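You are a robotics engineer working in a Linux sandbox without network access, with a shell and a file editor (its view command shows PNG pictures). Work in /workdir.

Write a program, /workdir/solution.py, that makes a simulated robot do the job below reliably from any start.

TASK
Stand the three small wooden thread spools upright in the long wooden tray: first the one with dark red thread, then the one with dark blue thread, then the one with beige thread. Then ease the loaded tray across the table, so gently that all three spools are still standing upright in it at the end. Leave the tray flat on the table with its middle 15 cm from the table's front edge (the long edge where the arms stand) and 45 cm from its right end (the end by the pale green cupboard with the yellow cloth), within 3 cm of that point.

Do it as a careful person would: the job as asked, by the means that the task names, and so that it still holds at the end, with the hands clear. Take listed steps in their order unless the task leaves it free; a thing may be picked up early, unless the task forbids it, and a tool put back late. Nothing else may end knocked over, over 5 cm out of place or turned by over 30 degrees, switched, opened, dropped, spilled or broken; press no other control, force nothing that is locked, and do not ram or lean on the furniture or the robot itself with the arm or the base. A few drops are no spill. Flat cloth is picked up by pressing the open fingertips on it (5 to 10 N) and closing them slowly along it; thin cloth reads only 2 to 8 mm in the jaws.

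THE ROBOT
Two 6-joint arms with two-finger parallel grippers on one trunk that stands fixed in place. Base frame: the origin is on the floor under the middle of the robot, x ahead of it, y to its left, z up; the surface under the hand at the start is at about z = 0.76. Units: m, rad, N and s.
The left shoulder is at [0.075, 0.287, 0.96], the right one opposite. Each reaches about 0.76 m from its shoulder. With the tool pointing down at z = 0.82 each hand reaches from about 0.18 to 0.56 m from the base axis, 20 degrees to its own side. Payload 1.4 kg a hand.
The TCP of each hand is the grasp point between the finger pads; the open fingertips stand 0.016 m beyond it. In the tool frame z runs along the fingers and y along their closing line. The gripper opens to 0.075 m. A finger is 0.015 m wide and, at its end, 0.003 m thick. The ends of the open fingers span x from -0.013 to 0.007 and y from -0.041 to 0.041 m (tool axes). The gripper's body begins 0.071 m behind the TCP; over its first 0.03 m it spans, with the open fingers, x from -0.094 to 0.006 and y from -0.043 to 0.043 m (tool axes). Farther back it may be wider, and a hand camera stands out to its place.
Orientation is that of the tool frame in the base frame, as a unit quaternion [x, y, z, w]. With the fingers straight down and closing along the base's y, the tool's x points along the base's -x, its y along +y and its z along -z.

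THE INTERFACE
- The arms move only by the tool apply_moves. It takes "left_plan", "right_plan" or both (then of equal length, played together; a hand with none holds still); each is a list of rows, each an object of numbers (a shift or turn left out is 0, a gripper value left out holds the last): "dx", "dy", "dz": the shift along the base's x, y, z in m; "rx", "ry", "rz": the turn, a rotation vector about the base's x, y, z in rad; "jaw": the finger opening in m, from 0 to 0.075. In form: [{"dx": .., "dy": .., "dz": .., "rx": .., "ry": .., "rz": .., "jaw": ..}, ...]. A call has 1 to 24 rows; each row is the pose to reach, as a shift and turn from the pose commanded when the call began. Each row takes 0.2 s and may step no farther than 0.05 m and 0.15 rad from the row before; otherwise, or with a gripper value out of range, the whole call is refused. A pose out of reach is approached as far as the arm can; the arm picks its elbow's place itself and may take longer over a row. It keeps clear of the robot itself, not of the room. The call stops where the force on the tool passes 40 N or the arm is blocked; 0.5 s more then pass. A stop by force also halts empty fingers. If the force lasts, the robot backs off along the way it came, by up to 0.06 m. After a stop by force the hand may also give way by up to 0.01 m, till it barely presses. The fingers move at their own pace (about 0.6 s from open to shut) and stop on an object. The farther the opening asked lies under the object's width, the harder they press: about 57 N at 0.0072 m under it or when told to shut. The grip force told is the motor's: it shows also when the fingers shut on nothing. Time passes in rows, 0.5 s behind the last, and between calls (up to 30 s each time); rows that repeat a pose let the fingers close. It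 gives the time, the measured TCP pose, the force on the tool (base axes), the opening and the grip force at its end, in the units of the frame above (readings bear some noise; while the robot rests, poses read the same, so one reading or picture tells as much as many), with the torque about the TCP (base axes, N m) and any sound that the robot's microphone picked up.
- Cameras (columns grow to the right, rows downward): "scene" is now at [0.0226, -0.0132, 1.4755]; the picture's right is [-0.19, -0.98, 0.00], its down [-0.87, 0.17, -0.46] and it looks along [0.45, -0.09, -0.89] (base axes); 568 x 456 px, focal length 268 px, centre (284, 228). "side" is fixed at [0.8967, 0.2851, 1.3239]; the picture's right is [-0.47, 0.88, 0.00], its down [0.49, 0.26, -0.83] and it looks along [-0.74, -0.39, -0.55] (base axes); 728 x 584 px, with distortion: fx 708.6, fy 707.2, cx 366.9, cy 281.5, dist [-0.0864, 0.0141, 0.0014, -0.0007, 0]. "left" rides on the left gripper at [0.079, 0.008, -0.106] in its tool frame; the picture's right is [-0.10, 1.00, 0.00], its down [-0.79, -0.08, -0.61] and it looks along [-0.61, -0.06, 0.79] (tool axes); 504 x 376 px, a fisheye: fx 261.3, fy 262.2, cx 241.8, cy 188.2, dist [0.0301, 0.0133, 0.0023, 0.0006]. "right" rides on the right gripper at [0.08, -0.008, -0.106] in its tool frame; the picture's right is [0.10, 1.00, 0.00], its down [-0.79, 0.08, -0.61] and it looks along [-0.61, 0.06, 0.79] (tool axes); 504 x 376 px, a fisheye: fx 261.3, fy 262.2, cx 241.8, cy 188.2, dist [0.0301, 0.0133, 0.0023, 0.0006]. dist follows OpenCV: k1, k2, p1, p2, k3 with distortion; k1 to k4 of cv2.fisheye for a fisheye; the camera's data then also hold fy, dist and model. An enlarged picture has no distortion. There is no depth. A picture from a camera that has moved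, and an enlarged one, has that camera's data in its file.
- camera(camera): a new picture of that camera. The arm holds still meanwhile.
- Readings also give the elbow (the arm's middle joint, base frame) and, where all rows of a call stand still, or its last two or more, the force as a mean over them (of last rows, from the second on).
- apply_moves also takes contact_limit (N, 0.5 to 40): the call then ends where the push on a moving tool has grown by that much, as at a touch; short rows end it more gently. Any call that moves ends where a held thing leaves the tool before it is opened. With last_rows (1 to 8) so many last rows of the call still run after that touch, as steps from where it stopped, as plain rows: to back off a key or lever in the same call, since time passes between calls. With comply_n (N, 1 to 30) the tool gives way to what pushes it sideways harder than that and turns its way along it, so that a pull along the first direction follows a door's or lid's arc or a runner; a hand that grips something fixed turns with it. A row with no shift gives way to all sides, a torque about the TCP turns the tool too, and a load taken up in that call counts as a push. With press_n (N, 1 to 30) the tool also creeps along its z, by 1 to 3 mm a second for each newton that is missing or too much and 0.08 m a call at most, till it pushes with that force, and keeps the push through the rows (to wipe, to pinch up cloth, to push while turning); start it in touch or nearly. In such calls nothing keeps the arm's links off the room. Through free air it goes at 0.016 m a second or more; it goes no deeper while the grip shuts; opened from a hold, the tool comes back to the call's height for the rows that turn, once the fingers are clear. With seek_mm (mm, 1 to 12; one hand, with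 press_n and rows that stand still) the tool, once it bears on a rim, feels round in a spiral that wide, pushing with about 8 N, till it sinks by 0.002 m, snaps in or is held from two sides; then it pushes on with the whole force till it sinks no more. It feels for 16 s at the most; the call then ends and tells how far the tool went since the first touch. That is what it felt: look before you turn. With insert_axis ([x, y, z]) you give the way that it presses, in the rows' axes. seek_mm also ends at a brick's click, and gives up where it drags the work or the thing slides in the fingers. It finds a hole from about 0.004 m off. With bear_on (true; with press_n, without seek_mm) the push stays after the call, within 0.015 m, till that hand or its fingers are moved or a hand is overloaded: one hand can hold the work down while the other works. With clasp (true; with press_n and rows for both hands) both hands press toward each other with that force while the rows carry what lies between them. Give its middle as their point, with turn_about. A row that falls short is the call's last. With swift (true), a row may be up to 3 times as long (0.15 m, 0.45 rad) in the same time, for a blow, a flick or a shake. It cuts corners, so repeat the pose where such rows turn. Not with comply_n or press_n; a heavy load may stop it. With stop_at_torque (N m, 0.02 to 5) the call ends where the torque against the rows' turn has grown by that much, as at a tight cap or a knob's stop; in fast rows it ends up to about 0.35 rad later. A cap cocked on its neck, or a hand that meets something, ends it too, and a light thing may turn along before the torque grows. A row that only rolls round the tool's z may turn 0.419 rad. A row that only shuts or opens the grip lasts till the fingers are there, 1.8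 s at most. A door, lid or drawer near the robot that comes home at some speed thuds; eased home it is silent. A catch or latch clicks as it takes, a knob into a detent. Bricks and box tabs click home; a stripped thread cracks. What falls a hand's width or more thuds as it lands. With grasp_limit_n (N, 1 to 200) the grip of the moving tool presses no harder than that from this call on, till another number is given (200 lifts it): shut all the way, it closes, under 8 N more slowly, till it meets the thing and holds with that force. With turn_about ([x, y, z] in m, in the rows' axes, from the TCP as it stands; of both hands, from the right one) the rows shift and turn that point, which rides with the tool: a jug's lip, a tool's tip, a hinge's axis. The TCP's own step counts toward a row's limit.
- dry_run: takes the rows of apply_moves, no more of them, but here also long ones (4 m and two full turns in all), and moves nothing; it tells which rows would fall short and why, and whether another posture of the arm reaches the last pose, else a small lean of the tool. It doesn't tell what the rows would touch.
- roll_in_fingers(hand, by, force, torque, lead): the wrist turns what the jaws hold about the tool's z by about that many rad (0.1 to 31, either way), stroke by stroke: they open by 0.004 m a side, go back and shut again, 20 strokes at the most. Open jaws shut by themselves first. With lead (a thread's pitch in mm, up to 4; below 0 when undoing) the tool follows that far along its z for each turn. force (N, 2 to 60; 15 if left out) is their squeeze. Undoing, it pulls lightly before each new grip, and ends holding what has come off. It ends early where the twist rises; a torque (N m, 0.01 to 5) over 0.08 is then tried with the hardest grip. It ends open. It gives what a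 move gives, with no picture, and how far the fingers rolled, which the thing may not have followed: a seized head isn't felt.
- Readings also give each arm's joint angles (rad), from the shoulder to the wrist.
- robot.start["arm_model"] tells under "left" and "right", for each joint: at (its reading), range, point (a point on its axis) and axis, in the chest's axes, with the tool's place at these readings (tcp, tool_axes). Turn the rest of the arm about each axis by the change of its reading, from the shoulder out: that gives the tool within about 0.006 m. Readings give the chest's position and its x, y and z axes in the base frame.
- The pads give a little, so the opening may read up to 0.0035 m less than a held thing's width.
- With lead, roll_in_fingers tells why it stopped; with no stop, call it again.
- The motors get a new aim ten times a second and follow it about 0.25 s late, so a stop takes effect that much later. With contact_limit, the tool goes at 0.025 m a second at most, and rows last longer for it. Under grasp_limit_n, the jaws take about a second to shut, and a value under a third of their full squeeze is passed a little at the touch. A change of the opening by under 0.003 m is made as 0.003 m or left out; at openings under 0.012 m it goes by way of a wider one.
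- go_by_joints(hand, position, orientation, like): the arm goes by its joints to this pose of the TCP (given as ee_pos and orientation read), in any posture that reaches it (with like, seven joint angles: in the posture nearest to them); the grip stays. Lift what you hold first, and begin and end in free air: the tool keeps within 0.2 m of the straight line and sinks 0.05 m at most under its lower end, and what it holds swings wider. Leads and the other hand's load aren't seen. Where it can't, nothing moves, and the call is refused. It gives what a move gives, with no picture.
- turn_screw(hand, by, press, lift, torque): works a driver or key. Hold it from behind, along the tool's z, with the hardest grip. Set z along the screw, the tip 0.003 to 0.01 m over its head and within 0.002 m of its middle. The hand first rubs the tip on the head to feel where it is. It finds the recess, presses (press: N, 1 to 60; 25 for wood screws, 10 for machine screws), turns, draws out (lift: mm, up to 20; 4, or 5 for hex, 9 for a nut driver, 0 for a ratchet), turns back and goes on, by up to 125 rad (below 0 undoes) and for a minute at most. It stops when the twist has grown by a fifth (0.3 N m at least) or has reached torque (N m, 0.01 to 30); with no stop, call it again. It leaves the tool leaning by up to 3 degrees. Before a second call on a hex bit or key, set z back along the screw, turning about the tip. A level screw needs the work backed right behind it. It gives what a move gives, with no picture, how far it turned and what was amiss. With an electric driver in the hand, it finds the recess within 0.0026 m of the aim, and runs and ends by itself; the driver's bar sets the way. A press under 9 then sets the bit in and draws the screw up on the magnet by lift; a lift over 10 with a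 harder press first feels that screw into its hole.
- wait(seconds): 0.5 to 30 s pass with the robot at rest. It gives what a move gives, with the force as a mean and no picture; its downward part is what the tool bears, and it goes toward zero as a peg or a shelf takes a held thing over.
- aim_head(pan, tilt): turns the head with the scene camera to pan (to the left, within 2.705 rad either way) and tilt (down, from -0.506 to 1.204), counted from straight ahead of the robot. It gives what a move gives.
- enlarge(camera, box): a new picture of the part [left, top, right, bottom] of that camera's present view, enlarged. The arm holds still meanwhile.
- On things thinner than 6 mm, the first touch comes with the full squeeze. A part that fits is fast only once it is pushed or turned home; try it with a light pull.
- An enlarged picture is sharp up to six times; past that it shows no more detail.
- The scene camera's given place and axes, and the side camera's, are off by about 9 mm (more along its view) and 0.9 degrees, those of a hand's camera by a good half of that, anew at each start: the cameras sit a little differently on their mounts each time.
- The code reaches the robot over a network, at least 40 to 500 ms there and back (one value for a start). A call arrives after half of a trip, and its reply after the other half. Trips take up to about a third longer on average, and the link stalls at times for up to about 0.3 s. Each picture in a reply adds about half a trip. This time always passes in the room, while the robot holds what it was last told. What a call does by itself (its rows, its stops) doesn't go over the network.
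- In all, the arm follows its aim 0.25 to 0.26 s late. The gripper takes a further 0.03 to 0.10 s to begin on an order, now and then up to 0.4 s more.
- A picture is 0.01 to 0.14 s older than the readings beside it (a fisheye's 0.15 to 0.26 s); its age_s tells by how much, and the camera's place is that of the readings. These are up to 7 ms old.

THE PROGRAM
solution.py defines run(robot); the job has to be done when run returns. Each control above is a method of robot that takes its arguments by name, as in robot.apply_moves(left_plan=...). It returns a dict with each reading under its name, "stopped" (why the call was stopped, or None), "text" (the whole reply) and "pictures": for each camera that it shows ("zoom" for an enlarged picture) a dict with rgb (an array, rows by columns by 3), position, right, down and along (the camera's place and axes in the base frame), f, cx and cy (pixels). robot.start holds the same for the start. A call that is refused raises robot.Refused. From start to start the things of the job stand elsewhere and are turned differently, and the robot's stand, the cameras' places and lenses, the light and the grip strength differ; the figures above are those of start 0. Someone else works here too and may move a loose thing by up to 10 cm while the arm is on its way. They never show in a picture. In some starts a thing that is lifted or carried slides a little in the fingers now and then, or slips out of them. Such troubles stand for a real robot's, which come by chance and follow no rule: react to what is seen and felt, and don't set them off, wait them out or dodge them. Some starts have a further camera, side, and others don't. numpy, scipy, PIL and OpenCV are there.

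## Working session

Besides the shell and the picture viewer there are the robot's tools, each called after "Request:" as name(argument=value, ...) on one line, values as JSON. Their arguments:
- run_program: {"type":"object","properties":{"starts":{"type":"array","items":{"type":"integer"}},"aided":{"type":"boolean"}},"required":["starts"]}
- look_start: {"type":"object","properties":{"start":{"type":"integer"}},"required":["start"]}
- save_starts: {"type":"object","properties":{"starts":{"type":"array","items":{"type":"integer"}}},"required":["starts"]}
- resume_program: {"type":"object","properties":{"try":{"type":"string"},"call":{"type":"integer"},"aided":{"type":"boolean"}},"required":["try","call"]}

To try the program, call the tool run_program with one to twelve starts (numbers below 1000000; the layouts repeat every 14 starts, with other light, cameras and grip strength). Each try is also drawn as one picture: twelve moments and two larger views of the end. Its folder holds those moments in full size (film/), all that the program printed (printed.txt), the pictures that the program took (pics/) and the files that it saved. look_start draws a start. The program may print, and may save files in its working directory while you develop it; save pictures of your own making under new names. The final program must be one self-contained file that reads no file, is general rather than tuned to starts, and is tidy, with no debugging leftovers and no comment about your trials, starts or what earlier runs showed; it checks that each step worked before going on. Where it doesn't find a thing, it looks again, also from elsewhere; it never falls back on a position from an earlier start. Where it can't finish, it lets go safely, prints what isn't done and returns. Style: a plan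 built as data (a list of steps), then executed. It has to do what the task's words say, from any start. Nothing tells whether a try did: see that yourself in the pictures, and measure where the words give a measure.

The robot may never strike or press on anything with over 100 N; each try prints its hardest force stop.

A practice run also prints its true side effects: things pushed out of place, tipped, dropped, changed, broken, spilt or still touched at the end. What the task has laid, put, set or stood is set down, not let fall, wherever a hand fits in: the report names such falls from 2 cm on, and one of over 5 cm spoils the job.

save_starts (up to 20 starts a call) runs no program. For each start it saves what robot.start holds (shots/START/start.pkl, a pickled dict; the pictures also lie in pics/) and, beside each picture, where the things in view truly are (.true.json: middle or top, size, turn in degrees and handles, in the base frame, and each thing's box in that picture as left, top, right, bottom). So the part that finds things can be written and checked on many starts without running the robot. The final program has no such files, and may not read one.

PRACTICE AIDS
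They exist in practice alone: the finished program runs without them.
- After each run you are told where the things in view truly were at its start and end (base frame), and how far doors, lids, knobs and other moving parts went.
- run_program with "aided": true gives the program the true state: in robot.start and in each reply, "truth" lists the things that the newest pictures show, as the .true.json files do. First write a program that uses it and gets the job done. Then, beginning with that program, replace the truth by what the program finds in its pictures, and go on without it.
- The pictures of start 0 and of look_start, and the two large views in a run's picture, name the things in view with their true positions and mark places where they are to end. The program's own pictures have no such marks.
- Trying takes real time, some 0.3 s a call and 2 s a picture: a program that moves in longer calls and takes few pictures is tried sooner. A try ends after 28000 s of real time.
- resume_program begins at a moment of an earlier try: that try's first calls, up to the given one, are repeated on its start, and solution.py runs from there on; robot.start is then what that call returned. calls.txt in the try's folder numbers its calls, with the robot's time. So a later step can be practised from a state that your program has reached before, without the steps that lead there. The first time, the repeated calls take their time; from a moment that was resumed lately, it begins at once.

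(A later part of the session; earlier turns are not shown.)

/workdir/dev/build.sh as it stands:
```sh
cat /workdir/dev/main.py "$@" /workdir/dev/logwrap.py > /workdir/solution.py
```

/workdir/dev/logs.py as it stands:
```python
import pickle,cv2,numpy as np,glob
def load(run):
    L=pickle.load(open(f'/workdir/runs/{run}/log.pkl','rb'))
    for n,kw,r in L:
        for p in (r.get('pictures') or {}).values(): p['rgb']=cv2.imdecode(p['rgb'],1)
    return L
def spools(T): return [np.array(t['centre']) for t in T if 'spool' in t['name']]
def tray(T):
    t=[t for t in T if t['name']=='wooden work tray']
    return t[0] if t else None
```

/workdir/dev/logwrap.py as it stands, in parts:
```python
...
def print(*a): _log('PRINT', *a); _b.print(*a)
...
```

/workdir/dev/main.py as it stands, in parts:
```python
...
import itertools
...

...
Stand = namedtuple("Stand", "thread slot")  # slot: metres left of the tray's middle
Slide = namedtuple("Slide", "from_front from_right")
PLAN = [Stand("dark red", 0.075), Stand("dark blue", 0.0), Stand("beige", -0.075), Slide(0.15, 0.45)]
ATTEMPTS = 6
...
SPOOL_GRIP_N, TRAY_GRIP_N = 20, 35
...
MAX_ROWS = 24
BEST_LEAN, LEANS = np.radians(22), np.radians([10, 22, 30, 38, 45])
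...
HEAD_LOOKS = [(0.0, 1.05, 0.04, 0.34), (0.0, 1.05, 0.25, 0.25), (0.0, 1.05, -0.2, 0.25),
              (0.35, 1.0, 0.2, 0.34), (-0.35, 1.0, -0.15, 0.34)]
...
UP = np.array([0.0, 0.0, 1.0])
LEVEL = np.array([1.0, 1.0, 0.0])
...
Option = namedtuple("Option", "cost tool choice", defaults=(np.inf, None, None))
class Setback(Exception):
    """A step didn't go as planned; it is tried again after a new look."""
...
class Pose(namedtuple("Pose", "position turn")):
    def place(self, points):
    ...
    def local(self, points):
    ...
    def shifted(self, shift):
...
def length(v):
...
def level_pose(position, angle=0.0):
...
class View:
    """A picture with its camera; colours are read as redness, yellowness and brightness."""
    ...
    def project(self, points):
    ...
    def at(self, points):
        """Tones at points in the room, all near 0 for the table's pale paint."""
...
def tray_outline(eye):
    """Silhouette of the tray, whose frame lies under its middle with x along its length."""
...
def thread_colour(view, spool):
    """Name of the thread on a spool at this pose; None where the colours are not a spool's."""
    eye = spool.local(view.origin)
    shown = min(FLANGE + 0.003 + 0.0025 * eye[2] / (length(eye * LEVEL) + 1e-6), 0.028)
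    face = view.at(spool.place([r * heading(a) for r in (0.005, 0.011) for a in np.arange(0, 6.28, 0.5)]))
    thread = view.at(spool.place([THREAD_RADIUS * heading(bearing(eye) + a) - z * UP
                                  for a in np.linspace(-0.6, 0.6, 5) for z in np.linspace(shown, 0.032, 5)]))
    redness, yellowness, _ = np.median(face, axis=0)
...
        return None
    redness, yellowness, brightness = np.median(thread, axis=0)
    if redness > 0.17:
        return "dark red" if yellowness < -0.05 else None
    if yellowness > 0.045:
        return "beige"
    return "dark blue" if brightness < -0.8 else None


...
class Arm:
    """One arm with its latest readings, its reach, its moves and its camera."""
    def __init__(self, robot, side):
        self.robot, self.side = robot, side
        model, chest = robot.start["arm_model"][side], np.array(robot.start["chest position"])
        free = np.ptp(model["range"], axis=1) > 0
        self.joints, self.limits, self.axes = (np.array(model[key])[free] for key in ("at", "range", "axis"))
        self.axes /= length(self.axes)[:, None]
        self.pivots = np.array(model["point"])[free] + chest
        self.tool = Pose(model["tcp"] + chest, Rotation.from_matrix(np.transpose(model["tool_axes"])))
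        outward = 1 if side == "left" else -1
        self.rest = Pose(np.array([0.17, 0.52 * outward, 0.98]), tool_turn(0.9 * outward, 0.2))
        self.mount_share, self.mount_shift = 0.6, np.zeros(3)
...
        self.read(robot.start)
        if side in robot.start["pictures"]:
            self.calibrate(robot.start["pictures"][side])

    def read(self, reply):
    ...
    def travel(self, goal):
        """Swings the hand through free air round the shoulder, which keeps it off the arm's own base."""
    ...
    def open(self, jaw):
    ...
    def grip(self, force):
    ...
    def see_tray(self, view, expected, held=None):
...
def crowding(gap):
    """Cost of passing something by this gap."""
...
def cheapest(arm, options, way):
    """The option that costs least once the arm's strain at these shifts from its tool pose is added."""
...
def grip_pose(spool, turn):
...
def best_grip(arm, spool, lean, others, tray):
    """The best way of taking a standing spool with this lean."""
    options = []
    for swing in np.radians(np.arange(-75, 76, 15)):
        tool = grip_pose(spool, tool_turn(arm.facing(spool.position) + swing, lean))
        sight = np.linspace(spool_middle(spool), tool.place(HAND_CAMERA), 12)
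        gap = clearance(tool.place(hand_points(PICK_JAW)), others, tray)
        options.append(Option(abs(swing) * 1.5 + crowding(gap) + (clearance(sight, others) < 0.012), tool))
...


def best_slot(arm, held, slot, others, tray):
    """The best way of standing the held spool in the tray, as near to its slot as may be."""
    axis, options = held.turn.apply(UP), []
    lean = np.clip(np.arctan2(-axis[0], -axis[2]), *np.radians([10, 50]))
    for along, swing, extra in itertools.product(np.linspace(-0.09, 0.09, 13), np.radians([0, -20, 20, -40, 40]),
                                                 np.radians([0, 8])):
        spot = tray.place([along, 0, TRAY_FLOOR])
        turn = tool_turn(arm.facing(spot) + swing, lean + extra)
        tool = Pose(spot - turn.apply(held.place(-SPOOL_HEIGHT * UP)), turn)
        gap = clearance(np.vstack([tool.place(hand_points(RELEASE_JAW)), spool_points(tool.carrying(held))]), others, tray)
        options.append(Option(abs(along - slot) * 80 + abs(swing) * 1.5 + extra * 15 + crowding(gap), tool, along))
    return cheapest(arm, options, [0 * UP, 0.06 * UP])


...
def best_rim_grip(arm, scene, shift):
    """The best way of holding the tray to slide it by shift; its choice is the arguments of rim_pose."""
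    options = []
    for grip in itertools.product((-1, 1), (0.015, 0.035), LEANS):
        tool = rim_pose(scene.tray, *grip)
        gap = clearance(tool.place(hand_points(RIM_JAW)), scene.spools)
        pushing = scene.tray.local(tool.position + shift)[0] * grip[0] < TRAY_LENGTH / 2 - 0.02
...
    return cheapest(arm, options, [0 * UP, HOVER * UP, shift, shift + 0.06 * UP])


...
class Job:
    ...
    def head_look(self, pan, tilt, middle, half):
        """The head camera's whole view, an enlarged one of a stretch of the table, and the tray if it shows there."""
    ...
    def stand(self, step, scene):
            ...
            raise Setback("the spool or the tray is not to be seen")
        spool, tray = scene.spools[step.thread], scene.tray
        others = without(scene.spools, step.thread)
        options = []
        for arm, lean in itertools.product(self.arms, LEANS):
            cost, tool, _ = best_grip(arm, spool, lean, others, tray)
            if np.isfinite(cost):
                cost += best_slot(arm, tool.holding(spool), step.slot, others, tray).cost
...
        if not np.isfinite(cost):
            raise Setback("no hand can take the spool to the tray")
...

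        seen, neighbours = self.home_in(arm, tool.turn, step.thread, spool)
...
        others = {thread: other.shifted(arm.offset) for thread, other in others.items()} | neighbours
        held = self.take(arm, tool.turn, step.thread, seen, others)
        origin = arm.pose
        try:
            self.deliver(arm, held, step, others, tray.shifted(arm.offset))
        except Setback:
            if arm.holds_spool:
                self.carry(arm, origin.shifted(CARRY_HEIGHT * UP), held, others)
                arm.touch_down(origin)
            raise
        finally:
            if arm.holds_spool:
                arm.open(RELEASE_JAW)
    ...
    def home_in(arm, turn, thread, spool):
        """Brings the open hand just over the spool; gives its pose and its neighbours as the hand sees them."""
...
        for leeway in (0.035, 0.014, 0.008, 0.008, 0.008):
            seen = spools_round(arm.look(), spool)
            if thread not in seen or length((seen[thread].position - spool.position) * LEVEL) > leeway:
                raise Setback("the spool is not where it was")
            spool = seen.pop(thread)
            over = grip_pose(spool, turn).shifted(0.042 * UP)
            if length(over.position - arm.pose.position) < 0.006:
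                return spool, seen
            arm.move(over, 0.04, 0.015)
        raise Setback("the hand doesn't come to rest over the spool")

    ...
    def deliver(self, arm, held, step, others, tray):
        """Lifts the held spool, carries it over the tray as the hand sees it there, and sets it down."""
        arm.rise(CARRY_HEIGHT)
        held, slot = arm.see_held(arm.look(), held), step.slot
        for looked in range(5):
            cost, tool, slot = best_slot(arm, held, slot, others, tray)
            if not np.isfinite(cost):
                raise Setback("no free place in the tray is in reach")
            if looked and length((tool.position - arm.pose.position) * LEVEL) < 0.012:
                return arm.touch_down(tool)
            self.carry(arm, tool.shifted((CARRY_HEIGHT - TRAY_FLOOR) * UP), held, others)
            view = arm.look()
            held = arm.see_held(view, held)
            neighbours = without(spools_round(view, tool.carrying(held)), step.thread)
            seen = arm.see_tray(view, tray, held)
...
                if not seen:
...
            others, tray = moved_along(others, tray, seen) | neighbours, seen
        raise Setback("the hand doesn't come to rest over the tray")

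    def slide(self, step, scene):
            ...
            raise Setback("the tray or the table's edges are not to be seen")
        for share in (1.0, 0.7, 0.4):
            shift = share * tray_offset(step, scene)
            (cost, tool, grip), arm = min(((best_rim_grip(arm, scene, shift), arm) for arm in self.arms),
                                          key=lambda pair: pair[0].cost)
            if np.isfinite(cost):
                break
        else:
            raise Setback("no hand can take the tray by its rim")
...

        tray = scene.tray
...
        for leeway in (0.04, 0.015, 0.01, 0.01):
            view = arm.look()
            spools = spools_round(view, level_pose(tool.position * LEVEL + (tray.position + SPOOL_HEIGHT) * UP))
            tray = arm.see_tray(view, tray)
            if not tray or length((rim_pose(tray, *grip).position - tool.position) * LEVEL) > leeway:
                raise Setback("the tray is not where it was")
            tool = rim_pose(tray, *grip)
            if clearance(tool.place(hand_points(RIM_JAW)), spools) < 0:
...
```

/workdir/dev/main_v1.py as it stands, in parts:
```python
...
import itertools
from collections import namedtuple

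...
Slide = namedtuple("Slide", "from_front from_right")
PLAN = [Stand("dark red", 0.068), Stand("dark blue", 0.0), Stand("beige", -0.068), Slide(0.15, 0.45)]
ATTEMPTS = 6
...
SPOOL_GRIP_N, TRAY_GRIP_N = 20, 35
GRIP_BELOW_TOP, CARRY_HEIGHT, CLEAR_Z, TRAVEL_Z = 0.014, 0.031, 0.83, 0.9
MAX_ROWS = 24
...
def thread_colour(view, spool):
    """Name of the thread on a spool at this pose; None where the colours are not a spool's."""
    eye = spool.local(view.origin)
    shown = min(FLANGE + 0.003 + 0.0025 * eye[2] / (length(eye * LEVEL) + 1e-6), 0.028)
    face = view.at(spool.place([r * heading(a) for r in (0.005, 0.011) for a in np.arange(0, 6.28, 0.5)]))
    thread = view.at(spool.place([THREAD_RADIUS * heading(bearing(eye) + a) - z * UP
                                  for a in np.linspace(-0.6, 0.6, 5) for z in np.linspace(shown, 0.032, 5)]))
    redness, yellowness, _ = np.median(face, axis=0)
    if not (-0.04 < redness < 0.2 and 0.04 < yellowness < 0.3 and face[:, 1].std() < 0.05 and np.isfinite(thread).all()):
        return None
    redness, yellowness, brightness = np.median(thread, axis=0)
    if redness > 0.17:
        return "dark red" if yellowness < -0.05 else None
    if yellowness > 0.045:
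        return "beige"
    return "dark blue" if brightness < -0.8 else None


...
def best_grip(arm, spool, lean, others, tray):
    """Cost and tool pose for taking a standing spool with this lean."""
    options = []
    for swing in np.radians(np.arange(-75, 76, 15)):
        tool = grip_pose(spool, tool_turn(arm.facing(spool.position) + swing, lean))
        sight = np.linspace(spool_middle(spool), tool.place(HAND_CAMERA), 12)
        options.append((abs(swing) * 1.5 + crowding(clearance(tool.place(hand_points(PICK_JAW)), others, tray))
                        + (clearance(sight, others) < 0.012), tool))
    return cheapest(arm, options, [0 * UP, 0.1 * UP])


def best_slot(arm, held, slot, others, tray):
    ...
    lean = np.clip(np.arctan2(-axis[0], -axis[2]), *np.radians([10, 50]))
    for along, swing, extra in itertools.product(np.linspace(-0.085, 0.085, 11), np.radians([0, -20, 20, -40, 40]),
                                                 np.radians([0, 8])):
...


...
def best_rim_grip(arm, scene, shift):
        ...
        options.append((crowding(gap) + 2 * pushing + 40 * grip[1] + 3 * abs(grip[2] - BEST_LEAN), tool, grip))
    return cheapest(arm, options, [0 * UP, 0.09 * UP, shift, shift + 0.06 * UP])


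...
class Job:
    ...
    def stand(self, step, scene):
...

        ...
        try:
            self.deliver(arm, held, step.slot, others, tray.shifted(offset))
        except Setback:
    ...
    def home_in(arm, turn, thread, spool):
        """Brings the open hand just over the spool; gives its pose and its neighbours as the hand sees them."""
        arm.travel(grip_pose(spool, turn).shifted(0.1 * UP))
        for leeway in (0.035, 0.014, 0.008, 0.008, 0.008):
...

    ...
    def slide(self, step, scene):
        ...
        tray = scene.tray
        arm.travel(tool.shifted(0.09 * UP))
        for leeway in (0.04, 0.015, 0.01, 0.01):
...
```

View /tmp/a.png

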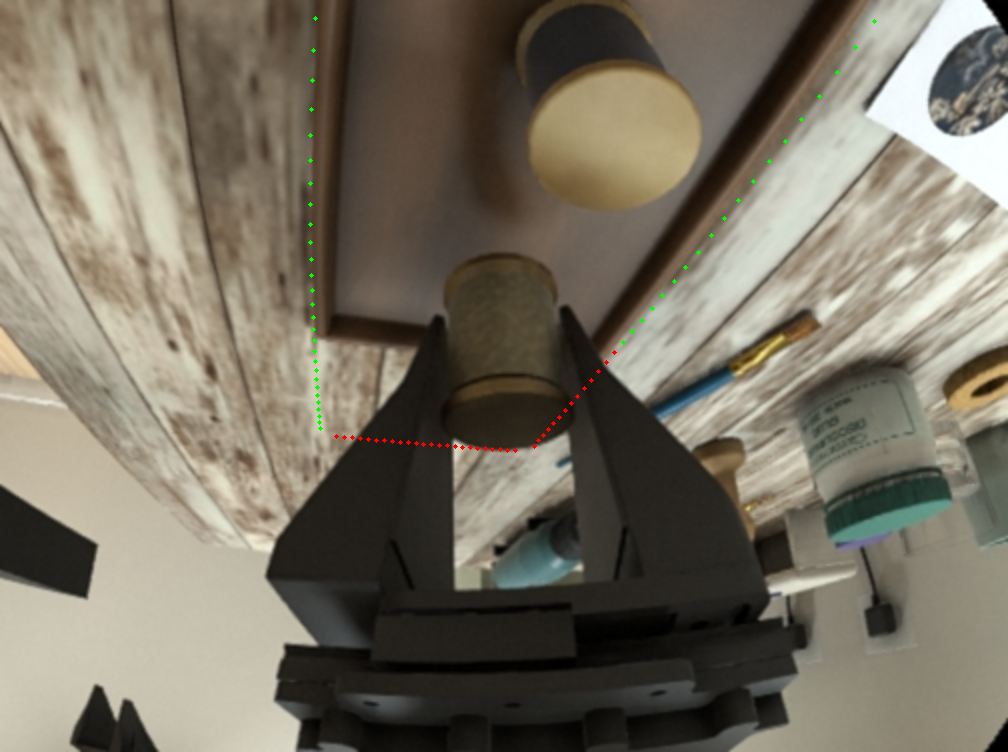

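```bash
cd /workdir/dev; grep -c "Counter" main.py; python3 - <<'EOF'
s=open('main.py').read()
def rep(a,b,n=1):
    global s
    assert s.count(a)==n,(a,s.count(a))
    s=s.replace(a,b)
if 'Counter' not in s:
    rep('from collections import namedtuple','from collections import Counter, namedtuple')
    rep('Stand("dark red", 0.068), Stand("dark blue", 0.0), Stand("beige", -0.068)','Stand("dark red", 0.075), Stand("dark blue", 0.0), Stand("beige", -0.075)')
    rep('np.linspace(-0.085, 0.085, 11)','np.linspace(-0.09, 0.09, 13)')
    rep('''    if not (-0.04 < redness < 0.2 and 0.04 < yellowness < 0.3 and face[:, 1].std() < 0.05 and np.isfinite(thread).all()):
        return None
''','''    thread = thread[np.isfinite(thread[:, 0])]
    if not (-0.04 < redness < 0.2 and 0.04 < yellowness < 0.3 and face[:, 1].std() < 0.05 and len(thread) >= 10):
        return None
''')
    rep('''    return cheapest(arm, options, [0 * UP, 0.1 * UP])''','''    return cheapest(arm, options, [0 * UP, HOVER * UP])''')
    rep('''        arm.travel(grip_pose(spool, turn).shifted(0.1 * UP))''','''        arm.travel(grip_pose(spool, turn).shifted(HOVER * UP))''')
    rep('''[0 * UP, 0.09 * UP, shift, shift + 0.06 * UP]''','''[0 * UP, HOVER * UP, shift, shift + 0.06 * UP]''')
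    rep('''        arm.travel(tool.shifted(0.09 * UP))''','''        arm.travel(tool.shifted(HOVER * UP))''')
    rep('''GRIP_BELOW_TOP, CARRY_HEIGHT, CLEAR_Z, TRAVEL_Z = 0.014, 0.031, 0.83, 0.9''','''GRIP_BELOW_TOP, CARRY_HEIGHT, HOVER, CLEAR_Z, TRAVEL_Z = 0.014, 0.031, 0.085, 0.83, 0.9''')
    rep('''        self.mount_share, self.mount_shift = 0.6, np.zeros(3)
''','''        self.mount_share, self.mount_shift = 0.6, np.zeros(3)
        self.offset = np.zeros(3)  # where this hand sees things, counted from where the head sees them
        self.tries = Counter()  # how often each way of doing a step was tried; the next go prefers another
''')
    rep('''                options.append(Option(cost + 4 * abs(lean - BEST_LEAN), tool, arm))
        cost, tool, arm = min(options, key=first, default=Option())
        if not np.isfinite(cost):
            raise Setback("no hand can take the spool to the tray")
''','''                options.append(Option(cost + 4 * abs(lean - BEST_LEAN) + 1.5 * arm.tries[step, lean], tool, (arm, lean)))
        cost, tool, choice = min(options, key=first, default=Option())
        if not np.isfinite(cost):
            raise Setback("no hand can take the spool to the tray")
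        arm, lean = choice
        arm.tries[step, lean] += 1
''')
    rep('''        offset = (seen.position - spool.position) * LEVEL
        others = {thread: other.shifted(offset) for''','''        arm.offset = (seen.position - spool.position) * LEVEL
        others = {thread: other.shifted(arm.offset) for''')
    rep('tray.shifted(offset))','tray.shifted(arm.offset))')
    rep('''            seen = arm.see_tray(view, tray, held)
            if not seen:
                raise Setback("the tray is not where it was")
''','''            seen = arm.see_tray(view, tray, held)
            if not seen or length((seen.position - tray.position) * LEVEL) > 0.025:
                seen = self.head_look(*HEAD_LOOKS[0])[2]
                if not seen:
                    raise Setback("the tray is not to be seen")
                seen = seen.shifted(arm.offset)
''')
    rep('''        options.append(Option(crowding(gap) + 2 * pushing + 40 * grip[1] + 3 * abs(grip[2] - BEST_LEAN), tool, grip))''',
    '''        cost = crowding(gap) + 2 * pushing + 40 * grip[1] + 3 * abs(grip[2] - BEST_LEAN) + 1.5 * arm.tries[grip]
        options.append(Option(cost, tool, grip))''')
    rep('''            raise Setback("no hand can take the tray by its rim")
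''','''            raise Setback("no hand can take the tray by its rim")
        arm.tries[grip] += 1
''')
    open('main.py','w').write(s)
EOF
sh build.sh; python3 -c "import main"; diff main_v1.py main.py | wc -l
```

```text
0
206
```

Request:
run_program(starts=[35,38,41,42,43,44,45,46,47,48,49,50], aided=true)

```text
start 35: the program ran to its end; ended at 201 s after 152 calls; force stops 0; side effects: none; picture: runs/013_start35/film.png
truly, at the start (base frame, m): wooden thread spool middle [0.317, 0.289, 0.78], turned 35.0 degrees; work tray top [0.495, 0.135, 0.764], turned -90.0 degrees; wooden thread spool middle [0.328, 0.16, 0.78], turned 24.0 degrees; wooden thread spool middle [0.299, 0.016, 0.78], turned 128.0 degrees; wooden work tray middle [0.495, 0.135, 0.767], turned -90.0 degrees; craft table front strip top [0.4, 0.3, 0.76], turned -90.0 degrees; ochre-inked charm middle [0.611, 0.297, 0.764], turned -52.0 degrees; navy backing disc middle [0.612, 0.159, 0.761], turned -90.0 degrees; flat glue brush middle [0.608, -0.035, 0.764], turned 73.0 degrees; ink-stained scrap paper middle [0.653, 0.215, 0.76], its own corners [[0.58, 0.298, 0.76], [0.58, 0.132, 0.763], [0.725, 0.132, 0.76], [0.726, 0.298, 0.763]], 100% lying open
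truly, at the end (base frame, m): wooden thread spool middle [0.423, 0.025, 0.784], turned 27.0 degrees; work tray top [0.418, -0.051, 0.764], turned -89.0 degrees; wooden thread spool middle [0.424, -0.051, 0.784], turned 25.0 degrees; wooden thread spool middle [0.425, -0.129, 0.784], turned 144.0 degrees; wooden work tray middle [0.418, -0.051, 0.767], turned -89.0 degrees; craft table front strip top [0.4, 0.3, 0.76], turned -90.0 degrees
truly, parts that move: heat tool switch slides from 0 (shut) to 10 (open) mm: 0 at the start, 0 to 0 on the way, 0 at the end
Done: the spools stand in the tray, and the tray is in its place.

start 38: the program ran to its end; ended at 216 s after 161 calls; force stops 0; side effects: none; picture: runs/013_start38/film.png
truly, at the start (base frame, m): wooden thread spool middle [0.448, 0.196, 0.78], turned 69.0 degrees; work tray top [0.579, 0.106, 0.764], turned -90.0 degrees; wooden thread spool middle [0.475, 0.085, 0.78], turned -156.0 degrees; wooden thread spool middle [0.415, -0.116, 0.78], turned 94.0 degrees; wooden work tray middle [0.579, 0.106, 0.767], turned -90.0 degrees; craft table front strip top [0.5, 0.3, 0.76], turned -90.0 degrees; flat glue brush middle [0.708, -0.035, 0.764], turned 73.0 degrees
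truly, at the end (base frame, m): wooden thread spool middle [0.522, 0.026, 0.784], turned 70.0 degrees; work tray top [0.518, -0.05, 0.764], turned -90.0 degrees; wooden thread spool middle [0.524, -0.049, 0.784], turned -149.0 degrees; wooden thread spool middle [0.525, -0.118, 0.784], turned 102.0 degrees; wooden work tray middle [0.518, -0.05, 0.767], turned -90.0 degrees; craft table front strip top [0.5, 0.3, 0.76], turned -90.0 degrees
truly, parts that move: heat tool switch slides from 0 (shut) to 10 (open) mm: 0 at the start, 0 to 0 on the way, 0 at the end
Slide(from_front=0.15, from_right=0.45): the tray is not where it was; looking again
Done: the spools stand in the tray, and the tray is in its place.

start 41: the program ran to its end; ended at 191 s after 137 calls; force stops 0; side effects: none; picture: runs/013_start41/film.png
truly, at the start (base frame, m): wooden thread spool middle [0.415, 0.251, 0.78], turned -98.0 degrees; work tray top [0.506, 0.146, 0.764], turned -90.0 degrees; wooden thread spool middle [0.407, 0.107, 0.78], turned 84.0 degrees; wooden thread spool middle [0.406, 0.051, 0.78], turned 29.0 degrees; wooden work tray middle [0.506, 0.146, 0.767], turned -90.0 degrees; craft table front strip top [0.45, 0.3, 0.76], turned -90.0 degrees; ochre-inked charm middle [0.661, 0.297, 0.764], turned -52.0 degrees; navy backing disc middle [0.662, 0.159, 0.761], turned -90.0 degrees; flat glue brush middle [0.658, -0.035, 0.764], turned 73.0 degrees
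truly, at the end (base frame, m): wooden thread spool middle [0.466, 0.02, 0.784], turned -100.0 degrees; work tray top [0.469, -0.052, 0.764], turned -90.0 degrees; wooden thread spool middle [0.471, -0.051, 0.784], turned 104.0 degrees; wooden thread spool middle [0.473, -0.131, 0.784], turned 21.0 degrees; wooden work tray middle [0.469, -0.052, 0.767], turned -90.0 degrees; craft table front strip top [0.45, 0.3, 0.76], turned -90.0 degrees
truly, parts that move: heat tool switch slides from 0 (shut) to 10 (open) mm: 0 at the start, 0 to 0 on the way, 0 at the end
Done: the spools stand in the tray, and the tray is in its place.

start 42: the program ran to its end; ended at 214 s after 147 calls; force stops 0; side effects: none; picture: runs/013_start42/film.png
truly, at the start (base frame, m): wooden thread spool middle [0.302, 0.116, 0.78], turned 17.0 degrees; work tray top [0.504, 0.009, 0.764], turned -90.0 degrees; wooden thread spool middle [0.412, 0.065, 0.78], turned -11.0 degrees; wooden thread spool middle [0.286, -0.077, 0.78], turned -73.0 degrees; wooden work tray middle [0.504, 0.009, 0.767], turned -90.0 degrees; craft table front strip top [0.4, 0.25, 0.76], turned -90.0 degrees; flat glue brush middle [0.608, -0.085, 0.764], turned 73.0 degrees; heat tool switch middle [0.63, -0.355, 0.814], slid to 0.0 (shut 0.0, open 0.01); craft heat tool middle [0.63, -0.331, 0.786], turned -90.0 degrees; felt-faced presser middle [0.68, -0.135, 0.792], turned -90.0 degrees; ochre-inked charm middle [0.611, 0.247, 0.764], turned -52.0 degrees; navy backing disc middle [0.612, 0.109, 0.761], turned -90.0 degrees; lid middle [0.725, -0.055, 0.83], turned -90.0 degrees; rose pendant middle [0.719, -0.22, 0.761], turned -82.0 degrees; ink-stained scrap paper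 middle [0.653, 0.165, 0.76], its own corners [[0.58, 0.248, 0.76], [0.579, 0.082, 0.763], [0.725, 0.082, 0.76], [0.726, 0.248, 0.763]], 100% lying open; decoupage glue jar middle [0.725, -0.055, 0.796], turned -90.0 degrees
truly, at the end (base frame, m): wooden thread spool middle [0.436, -0.022, 0.784], turned 19.0 degrees; work tray top [0.423, -0.1, 0.764], turned -90.0 degrees; wooden thread spool middle [0.427, -0.102, 0.784], turned -48.0 degrees; wooden thread spool middle [0.423, -0.176, 0.784], turned -89.0 degrees; wooden work tray middle [0.423, -0.1, 0.767], turned -90.0 degrees; craft table front strip top [0.4, 0.25, 0.76], turned -90.0 degrees
truly, parts that move: heat tool switch slides from 0 (shut) to 10 (open) mm: 0 at the start, 0 to 0 on the way, 0 at the end
Done: the spools stand in the tray, and the tray is in its place.

start 43: the program ran to its end; ended at 195 s after 149 calls; force stops 0; side effects: none; picture: runs/013_start43/film.png
truly, at the start (base frame, m): wooden thread spool middle [0.409, 0.246, 0.78], turned 172.0 degrees; work tray top [0.547, 0.036, 0.764], turned -90.0 degrees; wooden thread spool middle [0.415, 0.131, 0.78], turned 51.0 degrees; wooden thread spool middle [0.388, -0.044, 0.78], turned 125.0 degrees; wooden work tray middle [0.547, 0.036, 0.767], turned -90.0 degrees; craft table front strip top [0.45, 0.25, 0.76], turned -90.0 degrees; purple patterned card middle [0.645, 0.695, 0.76], turned -87.0 degrees; punch drawer middle [0.682, 0.585, 0.77], slid to 0.0 (shut 0.0, open 0.135); punch lever middle [0.723, 0.585, 0.87], turned to -18.0 degrees (shut -18.0, open 8.0); punch ram middle [0.73, 0.585, 0.834], slid to -0.0176 (shut -0.018, open 0.008)
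truly, at the end (base frame, m): wooden thread spool middle [0.476, -0.028, 0.784], turned 162.0 degrees; work tray top [0.471, -0.103, 0.764], turned -91.0 degrees; wooden thread spool middle [0.473, -0.101, 0.784], turned 38.0 degrees; wooden thread spool middle [0.471, -0.18, 0.784], turned 116.0 degrees; wooden work tray middle [0.471, -0.103, 0.767], turned -91.0 degrees; craft table front strip top [0.45, 0.25, 0.76], turned -90.0 degrees
truly, parts that move: punch drawer slides from 0 (shut) to 135 (open) mm: 0 at the start, 0 to 0 on the way, 0 at the end; punch lever turns from -18 (shut) to 8 (open) degrees: -18 at the start, -18 to -18 on the way, -18 at the end; punch ram slides from -18 (shut) to 8 (open) mm: -17.6 at the start, -17.6 to -17.6 on the way, -17.6 at the end; heat tool switch slides from 0 (shut) to 10 (open) mm: 0 at the start, 0 to 0 on the way, 0 at the end
Done: the spools stand in the tray, and the tray is in its place.

start 44: the program ran to its end; ended at 204 s after 142 calls; force stops 0; side effects: none; picture: runs/013_start44/film.png
truly, at the start (base frame, m): wooden thread spool middle [0.323, 0.188, 0.78], turned 76.0 degrees; work tray top [0.436, 0.096, 0.764], turned -90.0 degrees; wooden thread spool middle [0.319, 0.072, 0.78], turned -39.0 degrees; wooden thread spool middle [0.401, -0.132, 0.78], turned -91.0 degrees; wooden work tray middle [0.436, 0.096, 0.767], turned -90.0 degrees; craft table front strip top [0.4, 0.3, 0.76], turned -90.0 degrees; flat glue brush middle [0.608, -0.035, 0.764], turned 73.0 degrees; navy backing disc middle [0.612, 0.16, 0.761], turned -90.0 degrees; ochre-inked charm middle [0.611, 0.297, 0.764], turned -52.0 degrees; ink-stained scrap paper middle [0.653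, 0.215, 0.76], its own corners [[0.58, 0.298, 0.76], [0.579, 0.132, 0.763], [0.725, 0.132, 0.76], [0.726, 0.298, 0.763]], 100% lying open; felt-faced presser middle [0.68, -0.085, 0.792], turned -90.0 degrees
truly, at the end (base frame, m): wooden thread spool middle [0.422, 0.028, 0.784], turned 84.0 degrees; work tray top [0.423, -0.05, 0.764], turned -90.0 degrees; wooden thread spool middle [0.427, -0.053, 0.784], turned -23.0 degrees; wooden thread spool middle [0.426, -0.122, 0.784], turned -78.0 degrees; wooden work tray middle [0.423, -0.05, 0.767], turned -90.0 degrees; craft table front strip top [0.4, 0.3, 0.76], turned -90.0 degrees
truly, parts that move: heat tool switch slides from 0 (shut) to 10 (open) mm: 0 at the start, 0 to 0 on the way, 0 at the end
Done: the spools stand in the tray, and the tray is in its place.

start 45: the program ran to its end; ended at 252 s after 159 calls; force stops 0; side effects: none; picture: runs/013_start45/film.png
truly, at the start (base frame, m): wooden thread spool middle [0.387, 0.186, 0.78], turned -170.0 degrees; work tray top [0.549, 0.027, 0.764], turned -90.0 degrees; wooden thread spool middle [0.395, 0.071, 0.78], turned -143.0 degrees; wooden thread spool middle [0.336, -0.149, 0.78], turned 81.0 degrees; wooden work tray middle [0.549, 0.027, 0.767], turned -90.0 degrees; craft table front strip top [0.45, 0.25, 0.76], turned -90.0 degrees; navy backing disc middle [0.662, 0.109, 0.761], turned -90.0 degrees; ochre-inked charm middle [0.661, 0.247, 0.764], turned -52.0 degrees; ink-stained scrap paper middle [0.703, 0.165, 0.76], its own corners [[0.63, 0.248, 0.76], [0.629, 0.082, 0.763], [0.775, 0.082, 0.76], [0.776, 0.247, 0.763]], 100% lying open; flat glue brush middle [0.658, -0.085, 0.764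], turned 73.0 degrees
truly, at the end (base frame, m): wooden thread spool middle [0.476, -0.025, 0.784], turned -159.0 degrees; work tray top [0.47, -0.099, 0.764], turned -90.0 degrees; wooden thread spool middle [0.474, -0.093, 0.784], turned -156.0 degrees; wooden thread spool middle [0.478, -0.171, 0.784], turned 80.0 degrees; wooden work tray middle [0.47, -0.099, 0.767], turned -90.0 degrees; craft table front strip top [0.45, 0.25, 0.76], turned -90.0 degrees
truly, parts that move: heat tool switch slides from 0 (shut) to 10 (open) mm: 0 at the start, 0 to 0 on the way, 0 at the end
Stand(thread='dark red', slot=0.075): the spool is not where it was; looking again
Done: the spools stand in the tray, and the tray is in its place.

start 46: the program ran to its end; ended at 230 s after 145 calls; force stops 0; side effects: none; picture: runs/013_start46/film.png
truly, at the start (base frame, m): wooden thread spool middle [0.401, 0.203, 0.78], turned 73.0 degrees; work tray top [0.528, 0.058, 0.764], turned -90.0 degrees; wooden thread spool middle [0.419, 0.087, 0.78], turned -61.0 degrees; wooden thread spool middle [0.374, -0.055, 0.78], turned 33.0 degrees; wooden work tray middle [0.528, 0.058, 0.767], turned -90.0 degrees; craft table front strip top [0.45, 0.3, 0.76], turned -90.0 degrees; navy backing disc middle [0.662, 0.159, 0.761], turned -90.0 degrees; ochre-inked charm middle [0.661, 0.297, 0.764], turned -52.0 degrees; ink-stained scrap paper middle [0.703, 0.215, 0.76], its own corners [[0.63, 0.298, 0.76], [0.63, 0.132, 0.763], [0.775, 0.132, 0.76], [0.776, 0.297, 0.763]], 100% lying open; flat glue brush middle [0.658, -0.035, 0.764], turned 73.0 degrees; heat tool switch middle [0.68, -0.305, 0.814], slid to 0.0 (shut 0.0, open 0.01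)
truly, at the end (base frame, m): wooden thread spool middle [0.475, 0.027, 0.784], turned 56.0 degrees; work tray top [0.471, -0.047, 0.764], turned -91.0 degrees; wooden thread spool middle [0.471, -0.048, 0.784], turned -59.0 degrees; wooden thread spool middle [0.474, -0.119, 0.784], turned 20.0 degrees; wooden work tray middle [0.471, -0.047, 0.767], turned -91.0 degrees; craft table front strip top [0.45, 0.3, 0.76], turned -90.0 degrees
truly, parts that move: heat tool switch slides from 0 (shut) to 10 (open) mm: 0 at the start, 0 to 0 on the way, 0 at the end
Done: the spools stand in the tray, and the tray is in its place.

start 47: the program ran to its end; ended at 242 s after 144 calls; force stops 0; side effects: none; picture: runs/013_start47/film.png
truly, at the start (base frame, m): wooden thread spool middle [0.302, 0.109, 0.78], turned 1.0 degrees; work tray top [0.483, 0.059, 0.764], turned -90.0 degrees; wooden thread spool middle [0.352, -0.021, 0.78], turned 16.0 degrees; wooden thread spool middle [0.381, -0.152, 0.78], turned 156.0 degrees; wooden work tray middle [0.483, 0.059, 0.767], turned -90.0 degrees; craft table front strip top [0.4, 0.25, 0.76], turned -90.0 degrees; flat glue brush middle [0.608, -0.085, 0.764], turned 73.0 degrees; navy backing disc middle [0.612, 0.109, 0.761], turned -90.0 degrees; ochre-inked charm middle [0.611, 0.247, 0.764], turned -52.0 degrees; ink-stained scrap paper middle [0.653, 0.165, 0.76], its own corners [[0.58, 0.248, 0.76], [0.579, 0.082, 0.763], [0.725, 0.082, 0.76], [0.726, 0.248, 0.763]], 100% lying open; felt-faced presser middle [0.68, -0.135, 0.792], turned -90.0 degrees; heat tool switch middle [0.63, -0.355, 0.814], slid to 0.0 (shut 0.0, open 0.01); craft heat tool middle [0.63, -0.331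, 0.786], turned -90.0 degrees
truly, at the end (base frame, m): wooden thread spool middle [0.431, -0.021, 0.784], turned 18.0 degrees; work tray top [0.42, -0.098, 0.764], turned -90.0 degrees; wooden thread spool middle [0.426, -0.101, 0.784], turned 34.0 degrees; wooden thread spool middle [0.419, -0.168, 0.784], turned -170.0 degrees; wooden work tray middle [0.42, -0.098, 0.767], turned -90.0 degrees; craft table front strip top [0.4, 0.25, 0.76], turned -90.0 degrees
truly, parts that move: heat tool switch slides from 0 (shut) to 10 (open) mm: 0 at the start, 0 to 0 on the way, 0 at the end
Done: the spools stand in the tray, and the tray is in its place.

start 48: the program ran to its end; ended at 184 s after 147 calls; force stops 0; side effects: none; picture: runs/013_start48/film.png
truly, at the start (base frame, m): wooden thread spool middle [0.318, 0.084, 0.78], turned -112.0 degrees; work tray top [0.426, -0.013, 0.764], turned -90.0 degrees; wooden thread spool middle [0.332, -0.023, 0.78], turned -31.0 degrees; wooden thread spool middle [0.309, -0.151, 0.78], turned 34.0 degrees; wooden work tray middle [0.426, -0.013, 0.767], turned -90.0 degrees; craft table front strip top [0.4, 0.25, 0.76], turned -90.0 degrees; heat tool switch middle [0.63, -0.355, 0.814], slid to 0.0 (shut 0.0, open 0.01); craft heat tool middle [0.63, -0.331, 0.786], turned -90.0 degrees; flat glue brush middle [0.608, -0.085, 0.764], turned 73.0 degrees; navy backing disc middle [0.612, 0.109, 0.761], turned -90.0 degrees; felt-faced presser middle [0.68, -0.135, 0.792], turned -90.0 degrees; ochre-inked charm middle [0.611, 0.247, 0.764], turned -52.0 degrees; rose pendant middle [0.719, -0.22, 0.761], turned -82.0 degrees; ink-stained scrap paper middle [0.653, 0.165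, 0.76], its own corners [[0.58, 0.248, 0.76], [0.579, 0.082, 0.763], [0.725, 0.082, 0.76], [0.726, 0.248, 0.763]], 100% lying open; bluebell pendant middle [0.732, -0.275, 0.761], turned -82.0 degrees; lid middle [0.725, -0.055, 0.83], turned -90.0 degrees
truly, at the end (base frame, m): wooden thread spool middle [0.428, -0.019, 0.784], turned -111.0 degrees; work tray top [0.42, -0.094, 0.764], turned -92.0 degrees; wooden thread spool middle [0.422, -0.094, 0.784], turned -10.0 degrees; wooden thread spool middle [0.425, -0.167, 0.784], turned 30.0 degrees; wooden work tray middle [0.42, -0.094, 0.767], turned -92.0 degrees; craft table front strip top [0.4, 0.25, 0.76], turned -90.0 degrees
truly, parts that move: heat tool switch slides from 0 (shut) to 10 (open) mm: 0 at the start, 0 to 0 on the way, 0 at the end
Done: the spools stand in the tray, and the tray is in its place.

start 49: the program ran to its end; ended at 205 s after 152 calls; force stops 0; side effects: none; picture: runs/013_start49/film.png
truly, at the start (base frame, m): wooden thread spool middle [0.317, 0.289, 0.78], turned 35.0 degrees; work tray top [0.495, 0.135, 0.764], turned -90.0 degrees; wooden thread spool middle [0.328, 0.16, 0.78], turned 24.0 degrees; wooden thread spool middle [0.299, 0.016, 0.78], turned 128.0 degrees; wooden work tray middle [0.495, 0.135, 0.767], turned -90.0 degrees; craft table front strip top [0.4, 0.3, 0.76], turned -90.0 degrees; flat glue brush middle [0.608, -0.035, 0.764], turned 73.0 degrees; navy backing disc middle [0.612, 0.159, 0.761], turned -90.0 degrees; ochre-inked charm middle [0.611, 0.297, 0.764], turned -52.0 degrees; felt-faced presser middle [0.68, -0.085, 0.792], turned -90.0 degrees
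truly, at the end (base frame, m): wooden thread spool middle [0.423, 0.025, 0.784], turned 40.0 degrees; work tray top [0.419, -0.049, 0.764], turned -90.0 degrees; wooden thread spool middle [0.422, -0.049, 0.784], turned 30.0 degrees; wooden thread spool middle [0.422, -0.123, 0.784], turned 149.0 degrees; wooden work tray middle [0.419, -0.049, 0.767], turned -90.0 degrees; craft table front strip top [0.4, 0.3, 0.76], turned -90.0 degrees
truly, parts that move: heat tool switch slides from 0 (shut) to 10 (open) mm: 0 at the start, 0 to 0 on the way, 0 at the end
Done: the spools stand in the tray, and the tray is in its place.

start 50: the program ran to its end; ended at 201 s after 155 calls; force stops 0; side effects: none; picture: runs/013_start50/film.png
truly, at the start (base frame, m): wooden thread spool middle [0.297, 0.216, 0.78], turned -106.0 degrees; work tray top [0.474, 0.08, 0.764], turned -90.0 degrees; wooden thread spool middle [0.372, 0.107, 0.78], turned 70.0 degrees; wooden thread spool middle [0.337, 0.044, 0.78], turned -137.0 degrees; wooden work tray middle [0.474, 0.08, 0.767], turned -90.0 degrees; craft table front strip top [0.4, 0.25, 0.76], turned -90.0 degrees; ochre-inked charm middle [0.611, 0.247, 0.764], turned -52.0 degrees; navy backing disc middle [0.612, 0.109, 0.761], turned -90.0 degrees; flat glue brush middle [0.608, -0.085, 0.764], turned 73.0 degrees; ink-stained scrap paper middle [0.653, 0.165, 0.76], its own corners [[0.58, 0.248, 0.76], [0.579, 0.082, 0.763], [0.725, 0.082, 0.76], [0.726, 0.248, 0.763]], 100% lying open; finished flower charm middle [0.693, 0.321, 0.764], turned -62.0 degrees; felt-faced presser middle [0.68, -0.135, 0.792], turned -90.0 degrees
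truly, at the end (base frame, m): wooden thread spool middle [0.433, -0.013, 0.784], turned -93.0 degrees; work tray top [0.423, -0.098, 0.764], turned -90.0 degrees; wooden thread spool middle [0.432, -0.095, 0.784], turned 96.0 degrees; wooden thread spool middle [0.429, -0.168, 0.784], turned -133.0 degrees; wooden work tray middle [0.423, -0.098, 0.767], turned -90.0 degrees; craft table front strip top [0.4, 0.25, 0.76], turned -90.0 degrees
truly, parts that move: heat tool switch slides from 0 (shut) to 10 (open) mm: 0 at the start, 0 to 0 on the way, 0 at the end
Done: the spools stand in the tray, and the tray is in its place.
```

```bash
cd /workdir/dev; cp main.py main_v2.py; python3 rep.py 013 | cut -c1-150 | uniq; cd ../runs; for s in 38 45; do n=$(grep -n "PRINT S" 013_start$s/out.txt | head -1 | cut -d: -f1); sed -n "$((n-11)),$((n))p" 013_start$s/out.txt | cut -c1-170; echo; done
```

```text
013_start35 calls 153 err [-2. -1.] spools [ 5 76 17] [ 6  0 17] [  7 -78  17] Fmax 9 routes 0
013_start38 calls 162 err [-2.  0.] spools [ 4 76 17] [ 6  1 17] [  7 -68  17] Fmax 16 routes 0
       Slide(from_front=0.15, from_right=0.45): the tray is not where it was; looking again
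013_start41 calls 138 err [-1. -2.] spools [-3 72 17] [ 2  1 17] [  4 -79  17] Fmax 12 routes 0
013_start42 calls 148 err [3. 0.] spools [13 78 17] [ 4 -2 17] [  0 -76  17] Fmax 11 routes 1
013_start43 calls 150 err [ 1. -3.] spools [ 5 75 17] [ 2  2 17] [  0 -77  17] Fmax 14 routes 0
013_start44 calls 143 err [3. 0.] spools [-1 78 17] [ 4 -3 17] [  3 -72  17] Fmax 7 routes 0
013_start45 calls 160 err [-0.  1.] spools [ 6 74 17] [ 4  6 17] [  8 -72  17] Fmax 14 routes 1
       Stand(thread='dark red', slot=0.075): the spool is not where it was; looking again
013_start46 calls 146 err [1. 3.] spools [ 4 74 17] [ 0 -1 17] [  3 -72  17] Fmax 13 routes 0
013_start47 calls 145 err [-0.  2.] spools [11 77 17] [ 6 -3 17] [ -1 -70  17] Fmax 10 routes 0
013_start48 calls 148 err [-0.  6.] spools [ 8 75 17] [ 2  0 17] [  5 -73  17] Fmax 8 routes 0
013_start49 calls 153 err [-1.  1.] spools [ 4 74 17] [ 3  0 17] [  3 -74  17] Fmax 10 routes 0
013_start50 calls 156 err [3. 2.] spools [10 85 17] [ 9  3 17] [  6 -70  17] Fmax 10 routes 0
        see_held [ -6   0 -13]/[ -46 -155   12] -> [ -6   0 -17]/[ -47 -153    9] [0.95, 0.64]
120 159.8 r d[-2.7 34.3 -6.6] at[568.1 -34.3 868.1] err[0.7 1.  1.3] F[-10.6  -6.7  -1. ] w74.6 
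121 right truth [581 181 784] [585 107 784] [587  38 784] [579 106 767]
    calibrate [0.94] 0.98 [-2.2  3.7  4.4]
    find_spools {'beige': '[592  45 802]/[-2  5  0]'} [1.0, 0.96, 0.93, 0.67, 0.62]
    find_tray [574 110 761]/[-1 -1 90] [0.81, 0.8]
122 161.4 r d[ -4.2   5.7 -20.2] at[567.7 -28.4 852.2] err[3.8 0.2 4.3] F[4.1 2.9 2.1] w74.6 
123 162.4 r d[ -8.    5.6 -24.4] at[560.4 -20.7 828.5] err[0.7 2.1 0.7] F[0.5 0.2 2.1] w74.6 
124 right truth [581 181 784] [585 107 784] [587  38 784] [579 106 767]
    calibrate [0.94] 0.98 [-2.2  3.7  4.4]
    find_spools {'beige': '[586  39 802]/[ 2 -1  0]'} [0.99, 0.97, 0.91, 0.71, 0.66]
    find_tray [548 108 771]/[ 0 -2 91] [0.77, 0.76]
PRINT Slide(from_front=0.15, from_right=0.45): the tray is not where it was; looking again

    find_table [ 336 -552  760]/[0 0 0]
    find_spools {'dark red': '[400 185 800]/[0 0 0]', 'dark blue': '[407  71 800]/[0 0 0]', 'beige': '[ 349 -148  800]/[0 0 0]'} [0.99, 0.99, 0.98, 0.98, 0.98]
6 19.3 l d[ 229.6 -336.7 -109. ] at[396.8 182.7 872.6] err[-2.8 -2.4  1.8] F[-3.1  0.8  1.6] w75.0 
7 left truth [387 186 780] [395  71 780] [ 336 -149  780] [549  27 767]
    calibrate [0.93] 0.97 [-0.4  3.2  2.8]
    find_spools {'dark red': '[388 179 801]/[0 2 0]'} [0.83, 0.83, 0.77, 0.41, 0.35]
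8 21.1 l d[ -4.4  -1.6 -21.9] at[395.6 182.4 852.8] err[3.2 1.3 2.1] F[-0.1  1.5  2.2] w75.0 
9 22.3 l d[ -7.6  -3.  -24. ] at[389.3 177.7 829.8] err[ 1.3 -1.7  1. ] F[0.5 0.5 2. ] w75.0 
10 left truth [351 106 780] [395  71 780] [ 336 -149  780] [549  27 767]
    calibrate [0.98] 0.98 [-0.1  3.2  3. ]
    find_spools {'dark blue': '[398  65 804]/[0 1 0]', 'dark red': '[352 101 803]/[-2  0  0]'} [0.98, 0.98, 0.95, 0.94, 0.92]
PRINT Stand(thread='dark red', slot=0.075): the spool is not where it was; looking again
```

```bash
cd /workdir/dev; cat > t22.py <<'EOF'
import sys; sys.path.insert(0,'.')
from logs import *
import main
from main import *
from PIL import Image
L=load('013_start38'); r=L[124][2]
class R: start=L[0][2]
arm=Arm(R,'right'); arm.read(L[123][2])
v=View(r['pictures']['right'],arm.pose.turn.apply(arm.mount_shift))
exp=level_pose([0.574,0.110,0.761],np.pi/2)
res=[]
f=main.fit_outline
def g(*a,**k):
    x=f(*a,**k); res.append(x); return x
main.fit_outline=g
arm.see_tray(v,exp)
for s,p in res: print(round(s,2),np.round(p.position*1000),np.degrees(p.turn.as_rotvec()).round())
s,p=max(res,key=first)
im=cv2.resize(r['pictures']['right']['rgb'],None,fx=2,fy=2)
pts=p.place(tray_outline(p.local(v.origin))[0]); uv=v.project(pts)
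ok=np.isfinite(v.at(pts)[:,0]); print(ok.sum(),len(ok))
for (x,y),o in zip(uv,ok): cv2.circle(im,(int(2*x),int(2*y)),2,(0,255,0) if o else (255,0,0),-1)
Image.fromarray(im[:520]).save('/tmp/a.png')
EOF
python3 t22.py
```

```text
0.72 [572. 108. 762.] [ 1. -0. 91.]
0.72 [572. 108. 762.] [ 1. -0. 91.]
0.79 [574. 108. 760.] [ 0. -1. 91.]
0.74 [575. 108. 759.] [-0. -1. 91.]
0.7 [569. 108. 764.] [ 2.  0. 91.]
0.37 [566. 102. 766.] [ 2.  0. 91.]
0.3 [557.  81. 768.] [-3.  0. 82.]
0.37 [575.  83. 760.] [ 0. -1. 90.]
0.22 [558.  68. 769.] [-1. -0. 79.]
0.32 [570.  67. 763.] [ 2.  1. 90.]
0.43 [573. 123. 761.] [ 0. -0. 89.]
0.43 [574. 132. 760.] [ 0. -1. 91.]
0.71 [569. 108. 764.] [ 2.  0. 91.]
0.42 [570. 122. 764.] [ 1.  1. 89.]
93 120
```

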